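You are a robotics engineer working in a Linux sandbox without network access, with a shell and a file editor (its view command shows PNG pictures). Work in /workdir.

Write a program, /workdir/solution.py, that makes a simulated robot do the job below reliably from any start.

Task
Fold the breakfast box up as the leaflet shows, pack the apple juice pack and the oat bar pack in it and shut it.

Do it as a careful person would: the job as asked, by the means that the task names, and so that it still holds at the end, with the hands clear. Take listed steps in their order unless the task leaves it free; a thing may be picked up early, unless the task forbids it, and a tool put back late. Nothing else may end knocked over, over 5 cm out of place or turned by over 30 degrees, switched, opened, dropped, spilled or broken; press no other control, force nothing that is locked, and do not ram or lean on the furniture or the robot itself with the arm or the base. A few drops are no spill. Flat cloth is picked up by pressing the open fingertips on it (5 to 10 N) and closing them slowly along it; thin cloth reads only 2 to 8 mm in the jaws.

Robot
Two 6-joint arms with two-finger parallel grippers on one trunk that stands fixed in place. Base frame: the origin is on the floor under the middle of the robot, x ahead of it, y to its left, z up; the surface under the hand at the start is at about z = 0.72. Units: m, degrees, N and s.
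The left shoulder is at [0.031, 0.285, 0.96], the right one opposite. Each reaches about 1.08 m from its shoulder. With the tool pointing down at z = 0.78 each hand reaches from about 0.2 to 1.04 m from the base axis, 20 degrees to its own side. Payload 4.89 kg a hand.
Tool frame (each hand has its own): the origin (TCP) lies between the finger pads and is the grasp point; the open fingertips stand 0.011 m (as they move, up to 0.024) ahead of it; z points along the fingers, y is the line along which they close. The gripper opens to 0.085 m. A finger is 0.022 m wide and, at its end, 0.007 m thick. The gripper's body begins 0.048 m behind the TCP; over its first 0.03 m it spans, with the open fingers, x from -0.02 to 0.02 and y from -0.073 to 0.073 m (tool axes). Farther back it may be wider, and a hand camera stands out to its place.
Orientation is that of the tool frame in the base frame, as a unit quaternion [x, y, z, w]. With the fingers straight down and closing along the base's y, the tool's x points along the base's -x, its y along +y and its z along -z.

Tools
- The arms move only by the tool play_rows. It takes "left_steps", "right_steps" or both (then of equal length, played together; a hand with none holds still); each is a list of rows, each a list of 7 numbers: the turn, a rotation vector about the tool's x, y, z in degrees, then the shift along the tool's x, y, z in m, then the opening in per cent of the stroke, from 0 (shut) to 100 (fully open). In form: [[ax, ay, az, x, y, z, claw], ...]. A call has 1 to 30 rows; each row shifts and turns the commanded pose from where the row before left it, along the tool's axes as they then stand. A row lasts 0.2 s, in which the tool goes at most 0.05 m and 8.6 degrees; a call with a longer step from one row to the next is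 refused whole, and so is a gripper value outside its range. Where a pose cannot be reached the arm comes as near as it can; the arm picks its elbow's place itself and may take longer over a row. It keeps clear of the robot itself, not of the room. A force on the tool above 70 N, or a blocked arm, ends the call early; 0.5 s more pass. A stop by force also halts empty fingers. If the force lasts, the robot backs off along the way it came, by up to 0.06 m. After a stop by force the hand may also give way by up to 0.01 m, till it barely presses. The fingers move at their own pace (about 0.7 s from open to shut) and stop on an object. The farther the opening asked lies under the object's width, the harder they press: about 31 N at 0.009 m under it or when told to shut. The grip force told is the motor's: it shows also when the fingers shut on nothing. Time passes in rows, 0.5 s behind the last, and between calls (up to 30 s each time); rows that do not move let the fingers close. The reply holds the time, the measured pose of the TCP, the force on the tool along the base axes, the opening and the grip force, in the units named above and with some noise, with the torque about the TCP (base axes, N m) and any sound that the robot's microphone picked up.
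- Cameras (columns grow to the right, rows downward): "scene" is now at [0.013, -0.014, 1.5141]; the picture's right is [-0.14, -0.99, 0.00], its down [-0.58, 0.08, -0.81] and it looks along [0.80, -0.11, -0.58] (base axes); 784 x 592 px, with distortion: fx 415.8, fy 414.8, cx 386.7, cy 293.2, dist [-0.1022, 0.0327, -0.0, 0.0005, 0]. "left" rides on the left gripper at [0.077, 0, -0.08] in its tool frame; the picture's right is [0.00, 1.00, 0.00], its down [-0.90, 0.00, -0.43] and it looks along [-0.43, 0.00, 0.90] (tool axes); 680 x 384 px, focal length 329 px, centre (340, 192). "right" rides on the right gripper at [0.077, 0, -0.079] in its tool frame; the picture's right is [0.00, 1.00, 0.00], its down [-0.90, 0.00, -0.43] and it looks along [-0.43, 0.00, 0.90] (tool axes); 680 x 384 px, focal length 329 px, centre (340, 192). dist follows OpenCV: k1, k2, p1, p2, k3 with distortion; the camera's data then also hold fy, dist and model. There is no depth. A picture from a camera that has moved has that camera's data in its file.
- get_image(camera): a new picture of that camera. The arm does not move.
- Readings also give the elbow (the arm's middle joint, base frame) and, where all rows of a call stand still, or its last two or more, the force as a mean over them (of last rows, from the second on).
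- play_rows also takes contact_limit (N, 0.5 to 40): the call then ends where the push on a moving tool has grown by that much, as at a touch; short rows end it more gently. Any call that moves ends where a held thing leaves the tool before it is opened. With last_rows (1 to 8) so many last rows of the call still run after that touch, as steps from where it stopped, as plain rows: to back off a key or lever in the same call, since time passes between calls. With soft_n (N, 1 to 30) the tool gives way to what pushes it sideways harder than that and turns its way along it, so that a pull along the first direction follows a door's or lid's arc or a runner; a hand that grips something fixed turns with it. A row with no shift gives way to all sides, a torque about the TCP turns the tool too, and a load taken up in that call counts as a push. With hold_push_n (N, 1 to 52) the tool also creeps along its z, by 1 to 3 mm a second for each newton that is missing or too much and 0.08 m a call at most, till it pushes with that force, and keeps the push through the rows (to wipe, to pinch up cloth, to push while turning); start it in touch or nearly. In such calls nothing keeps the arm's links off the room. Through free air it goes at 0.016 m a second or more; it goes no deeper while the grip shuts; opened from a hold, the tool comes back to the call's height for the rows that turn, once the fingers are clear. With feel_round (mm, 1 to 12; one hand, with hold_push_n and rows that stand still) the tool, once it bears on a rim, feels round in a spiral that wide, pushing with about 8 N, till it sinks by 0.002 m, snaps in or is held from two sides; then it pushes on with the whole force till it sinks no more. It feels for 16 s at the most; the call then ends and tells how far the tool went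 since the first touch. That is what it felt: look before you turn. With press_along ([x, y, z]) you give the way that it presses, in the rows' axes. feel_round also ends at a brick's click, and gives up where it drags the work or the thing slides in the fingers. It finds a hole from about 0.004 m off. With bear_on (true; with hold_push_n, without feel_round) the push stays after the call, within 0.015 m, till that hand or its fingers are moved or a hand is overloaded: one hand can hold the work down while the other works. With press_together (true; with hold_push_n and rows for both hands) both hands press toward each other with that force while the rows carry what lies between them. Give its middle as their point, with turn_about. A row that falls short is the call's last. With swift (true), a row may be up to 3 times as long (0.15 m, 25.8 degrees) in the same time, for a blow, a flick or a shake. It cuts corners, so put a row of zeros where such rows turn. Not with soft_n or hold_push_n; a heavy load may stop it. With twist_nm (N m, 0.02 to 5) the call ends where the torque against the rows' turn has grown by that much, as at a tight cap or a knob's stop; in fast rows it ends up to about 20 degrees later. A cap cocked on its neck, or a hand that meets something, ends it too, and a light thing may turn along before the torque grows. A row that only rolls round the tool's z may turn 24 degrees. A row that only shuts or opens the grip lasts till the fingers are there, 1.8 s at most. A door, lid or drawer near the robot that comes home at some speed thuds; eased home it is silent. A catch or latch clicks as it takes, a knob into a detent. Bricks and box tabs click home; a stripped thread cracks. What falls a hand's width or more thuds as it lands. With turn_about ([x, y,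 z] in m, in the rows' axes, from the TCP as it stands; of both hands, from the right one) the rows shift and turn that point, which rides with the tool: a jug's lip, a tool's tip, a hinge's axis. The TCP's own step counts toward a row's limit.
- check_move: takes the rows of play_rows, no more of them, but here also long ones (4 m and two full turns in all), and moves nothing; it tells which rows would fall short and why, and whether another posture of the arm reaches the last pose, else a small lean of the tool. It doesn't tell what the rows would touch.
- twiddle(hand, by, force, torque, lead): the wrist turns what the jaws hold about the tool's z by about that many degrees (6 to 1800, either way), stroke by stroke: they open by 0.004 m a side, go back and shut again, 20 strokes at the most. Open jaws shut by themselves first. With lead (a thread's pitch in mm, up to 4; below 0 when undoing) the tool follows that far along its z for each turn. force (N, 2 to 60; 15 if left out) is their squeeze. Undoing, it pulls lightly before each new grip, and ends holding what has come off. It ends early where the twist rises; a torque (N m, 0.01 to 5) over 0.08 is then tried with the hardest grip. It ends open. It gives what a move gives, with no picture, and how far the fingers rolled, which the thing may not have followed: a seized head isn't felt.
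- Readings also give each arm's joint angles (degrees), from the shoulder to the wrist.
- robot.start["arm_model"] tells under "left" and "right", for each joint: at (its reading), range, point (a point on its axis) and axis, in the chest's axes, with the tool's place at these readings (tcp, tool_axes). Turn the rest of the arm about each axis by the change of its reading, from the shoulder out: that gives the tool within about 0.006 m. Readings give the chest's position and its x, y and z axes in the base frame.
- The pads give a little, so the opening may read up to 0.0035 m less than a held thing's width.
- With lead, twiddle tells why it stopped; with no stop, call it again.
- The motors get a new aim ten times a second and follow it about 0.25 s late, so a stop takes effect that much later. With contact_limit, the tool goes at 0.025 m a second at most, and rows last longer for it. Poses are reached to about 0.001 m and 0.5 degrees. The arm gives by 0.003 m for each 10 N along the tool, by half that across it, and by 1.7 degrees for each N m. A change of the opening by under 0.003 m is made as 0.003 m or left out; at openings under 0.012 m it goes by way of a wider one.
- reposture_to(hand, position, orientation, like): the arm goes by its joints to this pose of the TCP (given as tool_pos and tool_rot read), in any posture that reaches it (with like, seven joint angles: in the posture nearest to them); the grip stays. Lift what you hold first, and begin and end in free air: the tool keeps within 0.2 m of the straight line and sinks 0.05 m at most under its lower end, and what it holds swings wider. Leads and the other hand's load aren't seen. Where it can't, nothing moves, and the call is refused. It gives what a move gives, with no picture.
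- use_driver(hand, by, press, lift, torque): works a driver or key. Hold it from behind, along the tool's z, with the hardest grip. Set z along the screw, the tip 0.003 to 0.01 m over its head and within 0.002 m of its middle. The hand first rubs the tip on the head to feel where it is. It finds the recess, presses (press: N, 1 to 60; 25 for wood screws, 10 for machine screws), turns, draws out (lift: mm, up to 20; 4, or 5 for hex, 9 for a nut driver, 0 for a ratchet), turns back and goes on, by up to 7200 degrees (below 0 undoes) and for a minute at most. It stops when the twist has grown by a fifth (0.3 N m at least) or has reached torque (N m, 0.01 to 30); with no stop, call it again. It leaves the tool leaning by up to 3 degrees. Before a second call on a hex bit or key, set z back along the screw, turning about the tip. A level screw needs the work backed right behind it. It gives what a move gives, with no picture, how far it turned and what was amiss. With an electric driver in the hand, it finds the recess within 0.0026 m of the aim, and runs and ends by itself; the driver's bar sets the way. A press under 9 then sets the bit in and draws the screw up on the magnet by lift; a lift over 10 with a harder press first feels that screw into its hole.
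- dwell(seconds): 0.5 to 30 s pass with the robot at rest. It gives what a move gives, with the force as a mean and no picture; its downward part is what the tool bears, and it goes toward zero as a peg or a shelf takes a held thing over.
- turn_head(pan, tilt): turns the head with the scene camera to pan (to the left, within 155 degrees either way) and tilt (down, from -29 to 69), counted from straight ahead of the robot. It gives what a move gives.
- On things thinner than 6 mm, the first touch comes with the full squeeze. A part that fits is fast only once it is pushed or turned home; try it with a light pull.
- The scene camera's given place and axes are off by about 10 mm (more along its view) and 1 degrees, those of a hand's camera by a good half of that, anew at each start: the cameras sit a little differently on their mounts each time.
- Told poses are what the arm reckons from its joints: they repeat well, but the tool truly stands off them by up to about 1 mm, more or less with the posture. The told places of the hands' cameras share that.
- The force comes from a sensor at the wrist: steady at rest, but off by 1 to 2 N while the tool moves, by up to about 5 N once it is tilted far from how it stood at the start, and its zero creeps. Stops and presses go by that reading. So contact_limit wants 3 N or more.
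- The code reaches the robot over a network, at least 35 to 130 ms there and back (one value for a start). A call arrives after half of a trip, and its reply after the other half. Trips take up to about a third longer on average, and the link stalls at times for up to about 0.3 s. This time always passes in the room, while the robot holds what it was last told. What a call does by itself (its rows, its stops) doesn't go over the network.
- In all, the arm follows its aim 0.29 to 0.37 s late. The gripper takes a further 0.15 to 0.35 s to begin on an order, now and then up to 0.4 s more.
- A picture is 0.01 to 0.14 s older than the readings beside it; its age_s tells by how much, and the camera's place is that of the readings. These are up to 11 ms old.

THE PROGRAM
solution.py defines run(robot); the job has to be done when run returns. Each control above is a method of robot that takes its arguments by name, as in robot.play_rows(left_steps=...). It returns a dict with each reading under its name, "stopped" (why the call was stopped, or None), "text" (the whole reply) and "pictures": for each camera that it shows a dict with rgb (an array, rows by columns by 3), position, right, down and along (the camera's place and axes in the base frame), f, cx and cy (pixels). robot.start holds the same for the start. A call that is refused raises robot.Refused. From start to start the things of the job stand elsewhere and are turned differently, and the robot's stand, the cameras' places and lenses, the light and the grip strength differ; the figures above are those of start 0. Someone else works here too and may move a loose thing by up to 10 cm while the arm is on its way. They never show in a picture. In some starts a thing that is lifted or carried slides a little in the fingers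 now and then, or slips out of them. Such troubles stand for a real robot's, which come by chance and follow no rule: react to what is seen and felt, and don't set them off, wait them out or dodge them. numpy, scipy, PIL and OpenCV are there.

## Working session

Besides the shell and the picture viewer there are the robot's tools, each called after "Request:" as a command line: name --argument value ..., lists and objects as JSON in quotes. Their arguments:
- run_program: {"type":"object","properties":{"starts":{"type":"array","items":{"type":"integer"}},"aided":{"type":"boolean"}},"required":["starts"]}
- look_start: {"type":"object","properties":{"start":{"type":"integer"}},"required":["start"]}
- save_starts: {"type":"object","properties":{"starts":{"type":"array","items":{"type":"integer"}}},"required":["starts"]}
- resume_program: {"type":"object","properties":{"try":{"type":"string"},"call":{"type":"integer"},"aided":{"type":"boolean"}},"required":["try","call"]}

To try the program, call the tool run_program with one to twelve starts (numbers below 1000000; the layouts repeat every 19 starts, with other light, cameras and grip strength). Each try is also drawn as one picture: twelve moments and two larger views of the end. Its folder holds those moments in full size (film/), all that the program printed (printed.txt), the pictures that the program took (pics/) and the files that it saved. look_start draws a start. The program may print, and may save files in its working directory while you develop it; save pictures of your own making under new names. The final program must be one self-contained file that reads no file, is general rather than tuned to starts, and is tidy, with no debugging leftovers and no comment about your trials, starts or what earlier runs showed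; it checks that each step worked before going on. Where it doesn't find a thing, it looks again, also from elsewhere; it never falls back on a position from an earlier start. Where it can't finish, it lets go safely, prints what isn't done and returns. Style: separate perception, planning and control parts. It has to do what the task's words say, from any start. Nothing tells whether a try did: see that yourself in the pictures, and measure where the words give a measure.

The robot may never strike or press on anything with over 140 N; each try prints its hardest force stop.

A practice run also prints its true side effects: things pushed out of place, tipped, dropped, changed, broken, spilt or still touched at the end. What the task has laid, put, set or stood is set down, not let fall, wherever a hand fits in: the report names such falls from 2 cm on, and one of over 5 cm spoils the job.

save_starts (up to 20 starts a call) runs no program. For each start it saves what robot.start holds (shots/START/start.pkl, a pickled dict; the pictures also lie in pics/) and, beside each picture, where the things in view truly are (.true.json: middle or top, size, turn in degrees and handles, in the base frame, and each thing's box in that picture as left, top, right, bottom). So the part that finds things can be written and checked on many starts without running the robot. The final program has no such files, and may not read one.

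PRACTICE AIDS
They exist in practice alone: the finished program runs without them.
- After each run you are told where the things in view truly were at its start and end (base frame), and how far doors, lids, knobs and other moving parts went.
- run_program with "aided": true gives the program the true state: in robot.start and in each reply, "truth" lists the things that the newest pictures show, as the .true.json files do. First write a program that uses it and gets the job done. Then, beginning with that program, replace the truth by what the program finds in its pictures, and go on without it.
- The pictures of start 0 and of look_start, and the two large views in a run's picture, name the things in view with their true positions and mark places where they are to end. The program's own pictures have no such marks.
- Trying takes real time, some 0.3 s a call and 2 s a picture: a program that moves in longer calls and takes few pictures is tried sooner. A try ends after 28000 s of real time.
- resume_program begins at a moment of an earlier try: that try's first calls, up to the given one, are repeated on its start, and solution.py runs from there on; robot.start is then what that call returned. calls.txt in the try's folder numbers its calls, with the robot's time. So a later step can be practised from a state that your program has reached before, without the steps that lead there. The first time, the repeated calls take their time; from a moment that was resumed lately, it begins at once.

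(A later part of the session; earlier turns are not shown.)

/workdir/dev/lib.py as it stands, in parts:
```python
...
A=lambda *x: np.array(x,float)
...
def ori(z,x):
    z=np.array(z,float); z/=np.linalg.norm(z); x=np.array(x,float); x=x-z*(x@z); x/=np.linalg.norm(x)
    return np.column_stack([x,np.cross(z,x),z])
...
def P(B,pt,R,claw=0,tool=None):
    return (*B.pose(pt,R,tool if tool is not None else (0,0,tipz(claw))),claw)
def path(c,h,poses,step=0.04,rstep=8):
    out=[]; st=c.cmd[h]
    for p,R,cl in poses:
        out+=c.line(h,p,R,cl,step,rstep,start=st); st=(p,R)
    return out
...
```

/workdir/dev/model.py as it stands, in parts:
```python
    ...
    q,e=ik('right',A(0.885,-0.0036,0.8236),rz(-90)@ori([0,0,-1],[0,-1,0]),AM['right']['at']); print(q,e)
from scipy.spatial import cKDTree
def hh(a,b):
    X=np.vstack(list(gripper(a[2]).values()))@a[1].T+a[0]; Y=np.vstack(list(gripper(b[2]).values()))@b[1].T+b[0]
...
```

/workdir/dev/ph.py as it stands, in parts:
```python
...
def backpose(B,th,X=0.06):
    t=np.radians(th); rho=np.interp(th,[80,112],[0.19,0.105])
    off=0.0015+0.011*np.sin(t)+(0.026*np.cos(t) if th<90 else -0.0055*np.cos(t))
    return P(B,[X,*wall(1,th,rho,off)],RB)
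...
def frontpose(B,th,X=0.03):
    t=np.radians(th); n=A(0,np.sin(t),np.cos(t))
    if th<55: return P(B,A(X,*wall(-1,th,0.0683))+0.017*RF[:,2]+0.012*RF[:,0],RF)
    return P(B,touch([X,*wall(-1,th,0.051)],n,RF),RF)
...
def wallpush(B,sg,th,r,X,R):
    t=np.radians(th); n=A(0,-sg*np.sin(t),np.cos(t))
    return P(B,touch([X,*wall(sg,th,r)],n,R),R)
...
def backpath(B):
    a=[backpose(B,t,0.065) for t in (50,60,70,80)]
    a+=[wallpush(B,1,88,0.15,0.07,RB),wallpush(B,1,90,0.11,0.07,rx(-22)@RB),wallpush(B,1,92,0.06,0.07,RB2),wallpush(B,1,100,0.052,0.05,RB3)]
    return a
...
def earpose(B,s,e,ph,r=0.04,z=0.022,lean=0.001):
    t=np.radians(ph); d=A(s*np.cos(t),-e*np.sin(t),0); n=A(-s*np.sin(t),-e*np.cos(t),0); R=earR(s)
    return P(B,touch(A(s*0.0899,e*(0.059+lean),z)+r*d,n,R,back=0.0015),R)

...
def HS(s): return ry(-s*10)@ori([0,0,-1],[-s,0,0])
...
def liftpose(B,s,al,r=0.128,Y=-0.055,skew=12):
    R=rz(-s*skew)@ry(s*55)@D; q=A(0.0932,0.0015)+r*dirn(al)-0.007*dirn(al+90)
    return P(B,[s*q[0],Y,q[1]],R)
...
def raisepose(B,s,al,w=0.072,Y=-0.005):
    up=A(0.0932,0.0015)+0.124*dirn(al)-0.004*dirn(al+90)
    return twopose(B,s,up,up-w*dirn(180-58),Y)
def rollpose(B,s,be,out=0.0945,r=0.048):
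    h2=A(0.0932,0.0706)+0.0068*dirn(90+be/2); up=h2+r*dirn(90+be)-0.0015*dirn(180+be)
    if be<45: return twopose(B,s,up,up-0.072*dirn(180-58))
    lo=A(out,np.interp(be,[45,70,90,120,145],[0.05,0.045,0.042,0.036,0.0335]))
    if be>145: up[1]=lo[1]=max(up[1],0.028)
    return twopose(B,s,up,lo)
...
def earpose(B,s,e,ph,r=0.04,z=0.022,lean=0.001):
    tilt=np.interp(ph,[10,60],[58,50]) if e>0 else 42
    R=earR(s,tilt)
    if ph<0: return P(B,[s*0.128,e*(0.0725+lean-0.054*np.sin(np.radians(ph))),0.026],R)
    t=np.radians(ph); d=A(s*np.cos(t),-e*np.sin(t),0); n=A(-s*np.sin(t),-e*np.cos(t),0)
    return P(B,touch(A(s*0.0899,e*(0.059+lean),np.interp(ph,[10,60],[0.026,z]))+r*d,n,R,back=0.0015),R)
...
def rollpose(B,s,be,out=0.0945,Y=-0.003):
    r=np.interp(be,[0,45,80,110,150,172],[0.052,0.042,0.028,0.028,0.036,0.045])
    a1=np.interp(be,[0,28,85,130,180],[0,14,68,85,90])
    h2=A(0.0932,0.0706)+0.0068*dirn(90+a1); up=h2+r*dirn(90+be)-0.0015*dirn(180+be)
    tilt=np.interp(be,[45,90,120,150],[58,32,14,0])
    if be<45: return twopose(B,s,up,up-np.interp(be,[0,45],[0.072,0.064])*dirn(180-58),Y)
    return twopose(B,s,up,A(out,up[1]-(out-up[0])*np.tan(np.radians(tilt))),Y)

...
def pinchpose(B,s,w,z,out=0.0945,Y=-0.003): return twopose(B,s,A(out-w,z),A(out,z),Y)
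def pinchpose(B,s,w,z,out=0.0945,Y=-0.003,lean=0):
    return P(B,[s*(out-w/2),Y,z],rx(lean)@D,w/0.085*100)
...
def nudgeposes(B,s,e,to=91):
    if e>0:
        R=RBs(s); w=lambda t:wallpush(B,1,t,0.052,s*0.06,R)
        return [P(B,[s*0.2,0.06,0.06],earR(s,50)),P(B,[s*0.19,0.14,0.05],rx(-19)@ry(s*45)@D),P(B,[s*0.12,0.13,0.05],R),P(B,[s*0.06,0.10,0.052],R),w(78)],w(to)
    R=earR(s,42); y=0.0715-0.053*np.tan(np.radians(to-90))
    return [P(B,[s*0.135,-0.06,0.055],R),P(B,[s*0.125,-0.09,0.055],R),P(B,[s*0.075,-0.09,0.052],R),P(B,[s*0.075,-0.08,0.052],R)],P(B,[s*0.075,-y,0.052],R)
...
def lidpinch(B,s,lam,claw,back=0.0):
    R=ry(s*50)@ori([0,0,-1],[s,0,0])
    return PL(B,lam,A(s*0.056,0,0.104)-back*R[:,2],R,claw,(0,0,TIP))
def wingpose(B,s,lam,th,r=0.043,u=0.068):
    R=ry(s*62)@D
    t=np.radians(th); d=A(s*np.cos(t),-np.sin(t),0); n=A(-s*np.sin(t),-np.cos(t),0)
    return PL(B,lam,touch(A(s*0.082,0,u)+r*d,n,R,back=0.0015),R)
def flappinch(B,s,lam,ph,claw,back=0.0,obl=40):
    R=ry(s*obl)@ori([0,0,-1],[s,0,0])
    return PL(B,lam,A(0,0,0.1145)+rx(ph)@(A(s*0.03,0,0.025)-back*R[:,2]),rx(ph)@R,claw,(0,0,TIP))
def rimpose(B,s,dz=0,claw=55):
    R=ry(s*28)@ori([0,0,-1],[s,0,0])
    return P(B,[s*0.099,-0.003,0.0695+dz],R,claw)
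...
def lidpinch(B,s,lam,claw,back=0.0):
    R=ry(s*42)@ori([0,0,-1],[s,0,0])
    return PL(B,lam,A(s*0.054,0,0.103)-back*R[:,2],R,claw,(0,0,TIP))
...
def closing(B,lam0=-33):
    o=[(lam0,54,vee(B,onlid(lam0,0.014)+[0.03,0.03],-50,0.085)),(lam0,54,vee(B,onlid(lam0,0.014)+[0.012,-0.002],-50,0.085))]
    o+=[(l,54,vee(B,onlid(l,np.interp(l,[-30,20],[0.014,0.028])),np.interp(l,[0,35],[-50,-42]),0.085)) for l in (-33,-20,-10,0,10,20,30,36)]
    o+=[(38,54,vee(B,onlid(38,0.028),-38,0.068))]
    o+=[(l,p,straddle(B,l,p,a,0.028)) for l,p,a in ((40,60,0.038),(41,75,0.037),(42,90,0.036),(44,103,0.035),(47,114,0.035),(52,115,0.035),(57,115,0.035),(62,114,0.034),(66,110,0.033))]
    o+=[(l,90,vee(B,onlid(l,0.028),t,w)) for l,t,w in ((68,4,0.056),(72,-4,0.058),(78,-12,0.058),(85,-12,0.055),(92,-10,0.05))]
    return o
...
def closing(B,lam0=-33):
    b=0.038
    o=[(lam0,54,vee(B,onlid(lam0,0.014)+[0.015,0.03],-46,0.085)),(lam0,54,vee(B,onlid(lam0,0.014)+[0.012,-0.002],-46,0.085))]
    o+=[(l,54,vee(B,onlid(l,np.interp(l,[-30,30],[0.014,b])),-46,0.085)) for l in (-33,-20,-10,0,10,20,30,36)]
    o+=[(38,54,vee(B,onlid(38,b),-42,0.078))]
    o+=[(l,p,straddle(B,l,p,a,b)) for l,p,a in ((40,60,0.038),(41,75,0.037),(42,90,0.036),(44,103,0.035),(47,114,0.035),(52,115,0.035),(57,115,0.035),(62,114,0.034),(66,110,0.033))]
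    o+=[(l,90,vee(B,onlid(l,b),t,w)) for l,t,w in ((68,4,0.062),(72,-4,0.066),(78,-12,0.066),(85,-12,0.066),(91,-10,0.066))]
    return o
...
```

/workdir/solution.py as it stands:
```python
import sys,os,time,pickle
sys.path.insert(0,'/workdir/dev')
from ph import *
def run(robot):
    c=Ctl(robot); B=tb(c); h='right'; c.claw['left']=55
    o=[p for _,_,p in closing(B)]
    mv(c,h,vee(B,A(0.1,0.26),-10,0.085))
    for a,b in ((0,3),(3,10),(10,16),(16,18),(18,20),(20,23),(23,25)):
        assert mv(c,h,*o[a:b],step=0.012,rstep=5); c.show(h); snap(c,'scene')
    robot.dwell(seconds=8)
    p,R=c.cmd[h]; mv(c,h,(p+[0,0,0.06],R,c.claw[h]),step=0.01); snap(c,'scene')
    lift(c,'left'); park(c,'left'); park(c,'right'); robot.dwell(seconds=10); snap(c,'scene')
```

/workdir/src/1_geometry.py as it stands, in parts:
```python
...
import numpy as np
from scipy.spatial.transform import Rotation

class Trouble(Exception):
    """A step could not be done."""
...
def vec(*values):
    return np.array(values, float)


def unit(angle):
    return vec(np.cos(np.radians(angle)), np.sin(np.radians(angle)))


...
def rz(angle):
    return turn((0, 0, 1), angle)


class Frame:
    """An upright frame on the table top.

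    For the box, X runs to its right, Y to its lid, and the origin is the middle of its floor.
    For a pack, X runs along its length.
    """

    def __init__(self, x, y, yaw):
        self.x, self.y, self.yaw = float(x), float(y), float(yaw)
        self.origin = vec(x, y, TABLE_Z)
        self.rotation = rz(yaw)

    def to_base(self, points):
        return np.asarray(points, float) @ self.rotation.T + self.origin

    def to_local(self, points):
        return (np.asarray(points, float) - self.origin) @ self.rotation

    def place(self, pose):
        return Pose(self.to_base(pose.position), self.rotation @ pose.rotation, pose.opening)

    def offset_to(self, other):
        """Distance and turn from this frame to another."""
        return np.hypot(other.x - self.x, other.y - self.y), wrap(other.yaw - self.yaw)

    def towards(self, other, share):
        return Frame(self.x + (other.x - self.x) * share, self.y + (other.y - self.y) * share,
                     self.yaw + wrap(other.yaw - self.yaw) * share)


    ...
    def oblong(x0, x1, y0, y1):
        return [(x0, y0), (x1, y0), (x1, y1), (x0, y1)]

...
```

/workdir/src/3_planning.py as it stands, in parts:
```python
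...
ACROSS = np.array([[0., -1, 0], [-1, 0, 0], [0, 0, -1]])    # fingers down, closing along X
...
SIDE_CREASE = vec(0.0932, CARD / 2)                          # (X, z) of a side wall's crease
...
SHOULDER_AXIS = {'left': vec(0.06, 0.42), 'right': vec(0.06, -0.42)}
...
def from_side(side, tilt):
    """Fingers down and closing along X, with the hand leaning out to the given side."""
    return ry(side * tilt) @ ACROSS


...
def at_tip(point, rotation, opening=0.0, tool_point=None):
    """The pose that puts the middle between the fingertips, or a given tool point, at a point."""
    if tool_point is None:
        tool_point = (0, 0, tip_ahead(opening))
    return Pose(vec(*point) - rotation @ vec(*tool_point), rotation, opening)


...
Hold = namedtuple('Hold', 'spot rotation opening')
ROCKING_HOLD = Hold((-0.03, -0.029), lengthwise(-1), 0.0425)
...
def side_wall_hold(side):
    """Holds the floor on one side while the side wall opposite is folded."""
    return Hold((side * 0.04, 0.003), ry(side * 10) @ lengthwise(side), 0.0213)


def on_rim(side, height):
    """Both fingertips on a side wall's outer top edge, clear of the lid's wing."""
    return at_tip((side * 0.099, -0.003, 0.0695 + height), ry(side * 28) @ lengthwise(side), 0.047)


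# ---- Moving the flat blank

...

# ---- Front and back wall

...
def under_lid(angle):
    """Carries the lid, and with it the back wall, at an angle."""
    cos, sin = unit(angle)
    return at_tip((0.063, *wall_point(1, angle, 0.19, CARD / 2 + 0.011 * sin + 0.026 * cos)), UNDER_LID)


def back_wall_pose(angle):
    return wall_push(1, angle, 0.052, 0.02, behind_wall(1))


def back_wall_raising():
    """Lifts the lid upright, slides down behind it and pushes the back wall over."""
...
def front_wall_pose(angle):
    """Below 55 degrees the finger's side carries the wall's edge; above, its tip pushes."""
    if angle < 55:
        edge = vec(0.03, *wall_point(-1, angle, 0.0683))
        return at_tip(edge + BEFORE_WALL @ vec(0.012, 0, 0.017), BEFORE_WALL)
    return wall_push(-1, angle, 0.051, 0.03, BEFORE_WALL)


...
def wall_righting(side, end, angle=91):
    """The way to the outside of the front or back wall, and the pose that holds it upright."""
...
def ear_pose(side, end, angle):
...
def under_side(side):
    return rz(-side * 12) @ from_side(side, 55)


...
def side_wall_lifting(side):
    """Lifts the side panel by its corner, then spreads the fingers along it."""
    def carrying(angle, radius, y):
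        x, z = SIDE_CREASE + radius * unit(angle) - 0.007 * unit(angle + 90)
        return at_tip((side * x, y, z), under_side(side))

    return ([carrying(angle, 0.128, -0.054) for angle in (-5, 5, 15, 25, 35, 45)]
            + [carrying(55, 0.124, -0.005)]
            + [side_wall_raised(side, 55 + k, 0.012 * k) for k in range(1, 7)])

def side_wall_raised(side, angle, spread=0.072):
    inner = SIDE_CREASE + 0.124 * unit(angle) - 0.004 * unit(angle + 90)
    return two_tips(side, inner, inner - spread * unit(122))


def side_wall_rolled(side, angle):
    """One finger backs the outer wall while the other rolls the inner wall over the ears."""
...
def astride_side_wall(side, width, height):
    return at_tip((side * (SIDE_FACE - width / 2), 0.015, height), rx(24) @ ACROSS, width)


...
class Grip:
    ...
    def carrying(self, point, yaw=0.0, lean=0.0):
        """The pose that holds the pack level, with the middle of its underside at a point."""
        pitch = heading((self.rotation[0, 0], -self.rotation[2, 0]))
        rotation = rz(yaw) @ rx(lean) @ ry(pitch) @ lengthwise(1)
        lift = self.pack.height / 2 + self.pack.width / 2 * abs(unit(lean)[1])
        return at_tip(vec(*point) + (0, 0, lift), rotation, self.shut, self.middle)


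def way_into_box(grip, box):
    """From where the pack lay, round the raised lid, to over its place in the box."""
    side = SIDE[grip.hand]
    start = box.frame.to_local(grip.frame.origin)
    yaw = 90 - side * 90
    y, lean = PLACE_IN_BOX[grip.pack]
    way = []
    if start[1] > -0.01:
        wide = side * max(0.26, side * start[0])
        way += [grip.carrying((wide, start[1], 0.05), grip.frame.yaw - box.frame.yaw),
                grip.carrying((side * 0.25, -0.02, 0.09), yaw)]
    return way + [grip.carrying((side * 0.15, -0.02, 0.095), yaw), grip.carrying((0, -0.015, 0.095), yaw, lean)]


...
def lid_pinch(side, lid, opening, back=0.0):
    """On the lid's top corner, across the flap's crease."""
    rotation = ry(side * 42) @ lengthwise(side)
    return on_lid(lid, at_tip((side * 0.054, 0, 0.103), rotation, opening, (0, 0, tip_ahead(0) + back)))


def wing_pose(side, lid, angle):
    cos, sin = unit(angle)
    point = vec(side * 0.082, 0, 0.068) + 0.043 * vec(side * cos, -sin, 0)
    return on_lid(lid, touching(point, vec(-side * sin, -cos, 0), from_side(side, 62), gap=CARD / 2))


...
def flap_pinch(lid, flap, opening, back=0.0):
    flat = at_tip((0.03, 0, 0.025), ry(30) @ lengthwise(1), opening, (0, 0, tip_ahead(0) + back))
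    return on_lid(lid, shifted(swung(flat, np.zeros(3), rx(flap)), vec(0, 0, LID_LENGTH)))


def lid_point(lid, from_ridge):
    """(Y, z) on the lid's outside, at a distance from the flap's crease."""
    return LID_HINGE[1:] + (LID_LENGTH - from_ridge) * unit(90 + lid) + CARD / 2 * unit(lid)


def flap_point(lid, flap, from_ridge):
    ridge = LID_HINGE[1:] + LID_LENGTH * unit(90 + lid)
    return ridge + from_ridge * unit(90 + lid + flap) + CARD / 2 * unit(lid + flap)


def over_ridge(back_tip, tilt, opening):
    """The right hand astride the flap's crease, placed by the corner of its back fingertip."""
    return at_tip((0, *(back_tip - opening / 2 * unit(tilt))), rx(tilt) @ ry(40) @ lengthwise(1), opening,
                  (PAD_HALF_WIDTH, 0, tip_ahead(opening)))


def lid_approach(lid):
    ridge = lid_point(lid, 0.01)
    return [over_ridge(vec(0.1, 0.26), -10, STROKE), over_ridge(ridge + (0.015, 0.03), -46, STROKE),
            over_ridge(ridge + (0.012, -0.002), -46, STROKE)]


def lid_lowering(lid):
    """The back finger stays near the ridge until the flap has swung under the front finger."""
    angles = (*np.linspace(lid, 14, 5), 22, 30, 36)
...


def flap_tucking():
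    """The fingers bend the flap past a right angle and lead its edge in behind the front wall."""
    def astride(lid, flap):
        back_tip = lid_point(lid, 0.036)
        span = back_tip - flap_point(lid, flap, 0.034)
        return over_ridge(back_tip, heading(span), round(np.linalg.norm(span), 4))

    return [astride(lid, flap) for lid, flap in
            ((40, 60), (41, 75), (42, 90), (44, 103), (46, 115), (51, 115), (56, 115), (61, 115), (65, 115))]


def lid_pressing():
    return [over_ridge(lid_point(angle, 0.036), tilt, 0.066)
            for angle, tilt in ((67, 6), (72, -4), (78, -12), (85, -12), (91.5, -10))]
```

```bash
cd /workdir; mkdir -p build; cat > dev/cmp.py <<'E'
import sys; sys.path.insert(0,'/workdir/dev')
import ph, numpy as np
from lib import Box as OB, A, P, Rot
ns={}
exec(open('/workdir/src/1_geometry.py').read()+open('/workdir/src/3_planning.py').read(),ns); globals().update({k:v for k,v in ns.items() if not k.startswith('__')})
I=OB((0,0),0); I.o=A(0,0,0)
def c(name,a,b):
    d=(a.position-b[0])*1000; r=np.degrees(Rot.from_matrix(a.rotation@b[1].T).magnitude()); o=a.opening*1000-b[2]*.85
    if np.abs(d).max()>0.6 or r>0.3 or abs(o)>0.6: print(name,d.round(1),round(r,1),round(o,1))
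for t in (25,38,60,80): c(f'under_lid{t}',under_lid(t),ph.backpose(I,t,0.063))
for a,b in zip(back_wall_raising()[4:8],ph.backpath(I)[4:]): c('raise',a,b)
for t in (110,160): c('back',back_wall_pose(t),ph.wallpush(I,1,t,0.052,0.02,ph.RB3))
for t in (0,50,60,160): c('front',front_wall_pose(t),ph.frontpose(I,t))
for s in (-1,1):
  for e in (-1,1):
    for t in (-55,-15,0,50,153): c(f'ear{s}{e}{t}',ear_pose(s,e,t),ph.earpose(I,s,e,t))
    w,f=wall_righting(s,e); W,F=ph.nudgeposes(I,s,e)
    for a,b in zip(w+[f],W+[F]): c(f'right{s}{e}',a,b)
  for a,t in zip(side_wall_lifting(s),(-5,5,15,25,35,45)): c('lift',a,ph.liftpose(I,s,t))
  c('lift55',side_wall_lifting(s)[6],ph.liftpose(I,s,55,0.124,-0.005,0))
  for t in (70,90): c('raised',side_wall_raised(s,t),ph.raisepose(I,s,t))
  for t in (10,45,100,132,155): c(f'roll{t}',side_wall_rolled(s,t),ph.rollpose(I,s,t))
  c('astr',astride_side_wall(s,0.02,0.02),ph.pinchpose(I,s,0.02,0.02,Y=0.015,lean=24))
  c('hold',at_tip((0,0,0),side_wall_hold(-s).rotation),P(I,[0,0,0],ph.HS(s)))
  c('rim',on_rim(s,0.01),ph.rimpose(I,s,0.01))
  c('lidpinch',lid_pinch(s,-33,0.038,0.05),ph.lidpinch(I,s,-33,45,0.05))
  for t in (0,150): c('wing',wing_pose(s,-33,t),ph.wingpose(I,s,-33,t))
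for t in (0,92): c('flap',flap_pinch(-33,t,0,0.02),ph.flappinch(I,1,-33,t,0,0.02,30))
o=[p for _,_,p in ph.closing(I)]
n=lid_approach(-33)[1:]+lid_lowering(-33)+flap_tucking()+lid_pressing()
print(len(o),len(n))
for i,(a,b) in enumerate(zip(n,o)): c(f'close{i}',a,b)
c('rock',at_tip((0,0,0),ROCKING_HOLD.rotation),P(I,[0,0,0],ph.ori([0,0,-1],[-1,0,0])))
E
python3 dev/cmp.py; python3 - <<'E'
import json,glob
for s in range(19):
    T={}
    for f in glob.glob(f'/workdir/shots/{s}/pics/*.true.json'):
        T.update({t['name']:t for t in json.load(open(f))['things']})
    g=lambda n:(T[n]['centre'][:2],T[n]['yaw']) if n in T else None
    print(s,g('breakfast box'),'J',g('apple juice pack'),'B',g('oat bar pack'),'H',g('green hopper'),g('hopper lid'))
E
```

```text
right-1-1 [ 0.  -0.1  0.7] 0.0 0.0
lift [0. 1. 0.] 0.0 0.0
lift [0. 1. 0.] 0.0 0.0
lift [0. 1. 0.] 0.0 0.0
lift [0. 1. 0.] 0.0 0.0
lift [0. 1. 0.] 0.0 0.0
lift [0. 1. 0.] 0.0 0.0
lift55 [ 0.4 -4.   0. ] 12.0 0.0
right1-1 [ 0.  -0.1  0.7] 0.0 0.0
lift [0. 1. 0.] 0.0 0.0
lift [0. 1. 0.] 0.0 0.0
lift [0. 1. 0.] 0.0 0.0
lift [0. 1. 0.] 0.0 0.0
lift [0. 1. 0.] 0.0 0.0
lift [0. 1. 0.] 0.0 0.0
lift55 [-0.4 -4.   0. ] 12.0 0.0
25 25
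close3 [-0.   2.1 -0.8] 0.0 0.0
close4 [-0.  -0.9  0.2] 0.0 0.0
close5 [-0.  -4.1 -0. ] 0.0 0.0
close11 [0.3 1.4 0.4] 0.9 -1.8
close12 [0.2 1.4 0.6] 1.2 -1.5
close13 [0.1 0.7 0.4] 0.8 -0.7
close15 [0.  1.4 1.3] 0.5 -0.5
close16 [-0.   1.2  1.5] 1.0 0.0
close17 [-0.   1.   1.6] 1.0 0.0
close18 [0.  1.  1.6] 0.5 -0.5
close19 [0.2 0.9 0.6] 2.4 -1.9
close20 [-0.6 -2.  -0.9] 2.0 4.0
close24 [ 0.   0.  -0.7] 0.0 0.0
0 ([0.676, -0.177], -78.0) J ([0.702, 0.247], -157.0) B ([0.939, -0.37], -48.0) H ([0.69, 0.365], -83.0) ([0.585, 0.35], -80.0)
1 ([0.774, -0.029], 152.0) J ([0.794, 0.243], 140.0) B ([0.883, -0.34], 172.0) H ([0.74, 0.415], -83.0) ([0.635, 0.4], -80.0)
2 ([0.569, 0.065], -102.0) J ([0.725, 0.303], 83.0) B ([0.853, -0.128], 166.0) H ([0.64, 0.515], -83.0) None
3 ([0.626, 0.136], -88.0) J ([0.742, 0.36], 171.0) B ([0.782, -0.174], -166.0) H ([0.69, 0.565], -83.0) ([0.585, 0.55], -80.0)
4 ([0.636, 0.121], -58.0) J ([0.729, 0.4], -26.0) B ([0.648, -0.206], -173.0) H ([0.69, 0.565], -83.0) ([0.585, 0.55], -80.0)
5 ([0.687, -0.039], -89.0) J ([0.734, 0.388], -99.0) B ([0.843, -0.302], -100.0) H None ([0.585, 0.5], -80.0)
6 ([0.628, 0.075], -93.0) J ([0.676, 0.404], 17.0) B ([0.888, -0.26], -136.0) H ([0.64, 0.515], -83.0) ([0.535, 0.5], -80.0)
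7 ([0.634, -0.075], -66.0) J ([0.888, 0.182], 40.0) B ([0.827, -0.408], 159.0) H ([0.69, 0.415], -83.0) ([0.585, 0.4], -80.0)
8 ([0.635, 0.081], -78.0) J ([0.915, 0.263], 177.0) B ([0.94, -0.204], 28.0) H ([0.69, 0.515], -83.0) None
9 ([0.641, -0.095], -82.0) J ([0.801, 0.162], -72.0) B ([0.872, -0.292], -58.0) H ([0.69, 0.365], -83.0) ([0.585, 0.35], -80.0)
10 ([0.715, 0.031], -89.0) J ([0.733, 0.367], -44.0) B ([0.674, -0.266], 162.0) H ([0.74, 0.515], -83.0) ([0.635, 0.5], -80.0)
11 ([0.64, -0.018], -122.0) J ([0.656, 0.258], 59.0) B ([0.642, -0.334], -102.0) H ([0.64, 0.365], -83.0) ([0.535, 0.35], -80.0)
12 ([0.563, -0.037], -101.0) J ([0.744, 0.159], 26.0) B ([0.686, -0.304], -50.0) H None None
13 ([0.674, 0.076], -56.0) J ([0.911, 0.388], 95.0) B ([0.933, -0.168], 74.0) H ([0.74, 0.565], -83.0) ([0.635, 0.55], -80.0)
14 ([0.656, -0.115], -54.0) J ([0.775, 0.315], -174.0) B ([0.853, -0.394], -92.0) H ([0.64, 0.415], -83.0) None
15 ([0.632, 0.028], -99.0) J ([0.776, 0.306], -14.0) B ([0.799, -0.281], 113.0) H ([0.69, 0.465], -83.0) ([0.585, 0.45], -80.0)
16 ([0.664, -0.155], -67.0) J ([0.812, 0.211], -124.0) B ([0.963, -0.402], -71.0) H ([0.74, 0.365], -83.0) ([0.635, 0.35], -80.0)
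17 ([0.597, 0.054], -90.0) J ([0.688, 0.334], 81.0) B ([0.837, -0.156], 22.0) H ([0.64, 0.515], -83.0) ([0.535, 0.5], -80.0)
18 ([0.541, 0.041], -93.0) J ([0.752, 0.25], -72.0) B ([0.789, -0.306], 107.0) H None None
```

```bash
cd /workdir; python3 - <<'E'
import re
p='src/3_planning.py'; s=open(p).read()
s=s.replace('''    def carrying(angle, radius, y):
        x, z = SIDE_CREASE + radius * unit(angle) - 0.007 * unit(angle + 90)
        return at_tip((side * x, y, z), under_side(side))

    return ([carrying(angle, 0.128, -0.054) for angle in (-5, 5, 15, 25, 35, 45)]
            + [carrying(55, 0.124, -0.005)]
''','''    def carrying(angle, radius, y, rotation):
        x, z = SIDE_CREASE + radius * unit(angle) - 0.007 * unit(angle + 90)
        return at_tip((side * x, y, z), rotation)

    return ([carrying(angle, 0.128, -0.054, under_side(side)) for angle in (-5, 5, 15, 25, 35, 45)]
            + [carrying(55, 0.124, -0.005, from_side(side, 55))]
''')
s=s.replace('''        span = back_tip - flap_point(lid, flap, 0.034)
''','''        span = back_tip - flap_point(lid, flap, np.interp(flap, [75, 103], [0.036, 0.034]))
''')
s=s.replace('''((40, 60), (41, 75), (42, 90), (44, 103), (46, 115), (51, 115), (56, 115), (61, 115), (65, 115))]''','''((40, 60), (41, 75), (42, 90), (44, 103), (47, 114), (52, 115), (57, 115), (62, 114), (66, 110))]''')
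s=s.replace('''    return [over_ridge(lid_point(angle, 0.036), tilt, 0.066)
            for angle, tilt in ((67, 6), (72, -4), (78, -12), (85, -12), (91.5, -10))]''','''    return [over_ridge(lid_point(angle, 0.036), tilt, opening) for angle, tilt, opening in
            ((68, 4, 0.062), (72, -4, 0.066), (78, -12, 0.066), (85, -12, 0.066), (91.5, -10, 0.066))]''')
a=s.index('# ---- Moving the flat blank'); b=s.index('# ---- Front and back wall')
s=s[:a]+'''# ---- Moving the box (base frame)

ROCKING_DEPTH = 0.037       # from the table's edge to the middle of the box, for the first two walls
FOLDING_DEPTH = 0.029       # the same for the side walls
DRAG_SPOTS = [(-0.13, 0.02), (0.13, 0.02), (-0.11, 0.19), (0.11, 0.19), (0, 0.2), (0, -0.09),
              (-0.11, -0.09), (0.11, -0.09)]


def packing_place(edge):
    """Wholly on the table, and far enough out for the hands to work from the robot's side."""
    return edge.moved(0, max(0.085, 0.54 - edge.x))


def drag_stage(start, goal):
    """As much of the way as the two hands can take in one go."""
    swing = abs(start.offset_to(goal)[1])
    return start.towards(goal, min(1, 42 / max(swing, 1)))


def drag_holds(start, goal, edge):
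    """A spot of the blank for each hand: far apart, in reach and over the table all the way."""
    ends = np.array([[frame.to_base((*spot, 0)) for spot in DRAG_SPOTS] for frame in (start, goal)])
    on_table = edge.to_local(ends)[..., 1].min(axis=0) > 0.02
    usable = {hand: np.flatnonzero(on_table & (np.linalg.norm(ends[..., :2] - axis, axis=2).max(axis=0) < 0.91))
              for hand, axis in SHOULDER_AXIS.items()}
    apart, left, right = max(((min(ends[:, i, 1] - ends[:, j, 1]), i, j)
                              for i in usable['left'] for j in usable['right']), default=(0, 0, 0))
    if apart < 0.19:
        raise Trouble('the blank offers no place for both hands')
    rotation = rz(-90 - start.towards(goal, 0.5).yaw) @ ACROSS
    return {'left': Hold(DRAG_SPOTS[left], rotation, 0.0), 'right': Hold(DRAG_SPOTS[right], rotation, 0.0)}


def slide_frames(start, goal):
    """Frames that lead the fingers; they go a little far, since the card lags behind them."""
    distance, swing = start.offset_to(goal)
    count = int(max(distance / 0.01, abs(swing) / 3)) + 2
    return [start.towards(goal, 1.12 * share) for share in np.arange(1, count + 1) / count]


# ---- Room for the work (base frame)

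def grid(xs, ys, pitch=0.02):
    """Points on the table that fill an oblong."""
    x, y = np.meshgrid(*(np.linspace(low, high, int((high - low) / pitch) + 2) for low, high in (xs, ys)))
    return np.column_stack([x.ravel(), y.ravel(), np.zeros(x.size)])


BLANK_AREA = np.vstack([grid((-0.235, 0.235), (-0.06, 0.06)), grid((-0.144, 0.144), (-0.127, 0.235)),
                        grid((-0.078, 0.078), (0.235, 0.304))])
HANDS_AREA = np.vstack([grid((-0.275, 0.275), (-0.03, 0.15)), grid((-0.2, 0.2), (0.15, 0.29))])


def footprint(pack, frame, margin=0.0):
    half = vec(pack.length, pack.width) / 2 + margin
    return frame.to_base(grid((-half[0], half[0]), (-half[1], half[1])))


def work_area(blank, edge):
    """Where the blank slides along and where the hands come down to the table."""
    station = edge.moved(0, ROCKING_DEPTH)
    return np.vstack([blank.towards(station, share).to_base(BLANK_AREA) for share in np.linspace(0, 1, 12)]
                     + [station.to_base(HANDS_AREA)])


def in_the_way(pack, frame, area):
    return cKDTree(area).query(footprint(pack, frame))[0].min() < 0.02


def edge_stations(edge):
    """Places along the edge where both arms can work, the best first, with the room they need."""
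    for shift in (0, 0.02, -0.02, 0.04, -0.04, 0.06, -0.06):
        station = edge.moved(shift, 0)
        yield station, station.to_base(grid((-0.29, 0.29), (0.02, 0.2)))


def spare_places(frame, edge):
    """Places to which a pack might be put aside, the nearest first."""
    side = np.sign(edge.to_local(frame.origin)[0])
    places = [Frame(x, y, frame.yaw) for x, y, _ in edge.to_base(grid((0.2, 0.4), (0.08, 0.4)) * (side, 1, 1))]
    return sorted(places, key=lambda place: frame.offset_to(place)[0])


'''+s[b:]
s=s.replace('''    if start[1] > -0.01:
        wide = side * max(0.26, side * start[0])
        way += [grip.carrying((wide, start[1], 0.05), grip.frame.yaw - box.frame.yaw),
''','''    if start[1] > -0.01:
        way += [grip.carrying((side * 0.26, start[1], 0.05), grip.frame.yaw - box.frame.yaw),
''')
open(p,'w').write(s)
p='src/1_geometry.py'; s=open(p).read()
s=s.replace('from scipy.spatial.transform import Rotation','from scipy.spatial import cKDTree\nfrom scipy.spatial.transform import Rotation')
s=s.replace('''    def offset_to(self, other):''','''    def moved(self, x, y):
        return Frame(*self.to_base((x, y, 0))[:2], self.yaw)

    def offset_to(self, other):''')
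s=s.replace('''    For a pack, X runs along its length.
''','''    For a pack, X runs along its length.  For the table's edge, X runs along it and Y inward.
''')
open(p,'w').write(s)
E
grep -h -i "heard\|click" runs/042*/printed.txt | head; grep -n "stop\|STOP\|left tool" runs/04[2-9]*/printed.txt | head -20; cat runs/046*/printed.txt | cut -c1-220 | head -40; ls runs/049_start17/pics | head -5; cat runs/029*/solution.py | tail -n +4;  cat runs/018*/solution.py | tail -n +4
```

```text
  SOUND heard click, click
runs/042_start17/printed.txt:18:  (left tool)
runs/045_start17/printed.txt:8:  STOP stopped in row 2 (right hand): the force on the tool passed its limit at 70 N (the readings are from after the stop); the commanded pose is 
runs/048_start17/printed.txt:20:  STOP stopped in row 2 (right hand): the force on the tool passed its limit at 81 N (the readings are from after the stop); the commanded pose is 
   box [0.572, 0.002, 0.721] -89.0 0 liw=89 low=90 lwt=90 riw=86 row=90 rwt=93
 t=323.8 r p=[ 0.8375 -0.1566  0.7509] e=[ 0.5 -0.6  1.6] r=0.3 F=[-0.1, 0.2, 1.0] w=0.0367
3.3
 t=330.5 r p=[0.5757 0.0021 0.7638] e=[1.7 0.1 1. ] r=0.4 F=[0.0, 0.1, -0.4] w=0.0367
 t=332.2 r p=[0.576  0.002  0.7538] e=[ 2. -0.  1.] r=0.3 F=[0.4, 0.0, 0.8] w=0.0367
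 t=334.1 r p=[0.576  0.002  0.7538] e=[ 2. -0.  1.] r=0.3 F=[-0.1, -0.2, 1.3] w=0.0435
[0.574, 0.001, 0.721] -89.0 [('oat b', array([-1.,  3., 12.]), 91.0), ('apple', array([-331.,  120.,   16.]), 81.0)]
 t=340.1 r p=[0.5392 0.0001 0.753 ] e=[ 1.5 -0.3  0.5] r=0.2 F=[-0.3, 0.0, 1.1] w=0.0
[0.574, 0.001, 0.721] -89.0 [('oat b', array([-1.,  3., 12.]), 91.0), ('apple', array([-331.,  120.,   16.]), 81.0)]
 t=342.8 r p=[0.5775 0.001  0.7532] e=[ 0.8 -0.   0.7] r=0.2 F=[-0.6, 0.3, 0.6] w=0.0
[0.582, 0.002, 0.721] -89.0 [('oat b', array([ 1., 29., 12.]), 91.0), ('apple', array([-330.,  112.,   16.]), 81.0)]
[0.582, 0.002, 0.721] -89.0 [('oat b', array([ 1., 29., 12.]), 91.0), ('apple', array([-330.,  112.,   16.]), 81.0)]
 t=357.3 l p=[0.6877 0.3355 0.762 ] e=[-0.3  1.5  0.8] r=0.2 F=[-0.5, 0.2, 0.8] w=0.0465
5.7
 t=362.4 l p=[0.5709 0.0031 0.7763] e=[-0.3  1.3 -0.3] r=0.3 F=[-0.4, 0.2, -0.1] w=0.0465
 t=364.1 l p=[0.5707 0.003  0.7669] e=[-0.5  1.2  0.3] r=0.3 F=[-0.7, 0.7, -0.2] w=0.0465
 t=365.9 l p=[0.5707 0.0031 0.7669] e=[-0.5  1.3  0.3] r=0.3 F=[-0.5, 0.5, 1.2] w=0.052
[0.582, 0.002, 0.721] -89.0 [('oat b', array([ 1., 29., 12.]), 91.0), ('apple', array([ -0., -13.,  19.]), 91.0)]
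[0.582, 0.002, 0.721] -89.0 [('oat b', array([ 1., 29., 12.]), 91.0), ('apple', array([ -0., -13.,  19.]), 91.0)]
[0.582, 0.002, 0.721] -89.0 [('oat b', array([ 1., 29., 12.]), 91.0), ('apple', array([ -0., -13.,  19.]), 91.0)]
299_scene.json
299_scene.png
300_scene.json
300_scene.png
303_scene.json
def run(robot):
    c=Ctl(robot)
    c.robot.turn_head(pan=0,tilt=55)
    B=tb(c)
    bo=lambda t: wallpush(B,1,t,0.052,0.02,RB3)
    mv(c,'right',*[bo(t) for t in (110,120,130,138,145,150,155)],step=0.02); B=tb(c)
    overfold(c,B,'right',1,bo,162,161,'back wall')
    mv(c,'right',*[bo(t) for t in (160,145,130,115,100,85,75)],P(B,[0.06,0.14,0.06],RB3),P(B,[0.17,0.16,0.08],RB3),P(B,[0.22,0.06,0.15],ry(30)@D)); B=tb(c)
    front4(c,B); B=tb(c)
def run(robot):
    c=Ctl(robot)
    B=tb(c)
    seesaw(c,B,0.450-B.o[0])
    B=tb(c)
    for th in (35,50,65,80):
        y,z=corner(th,0.2); b=np.radians(1.2*th)
        mv(c,'right',P(B,[0.06,y+0.011*min(1,2*np.sin(b)),z-0.028*max(0.5,np.cos(b))],R1),step=0.015); c.show('right'); snap(c,'scene')
```

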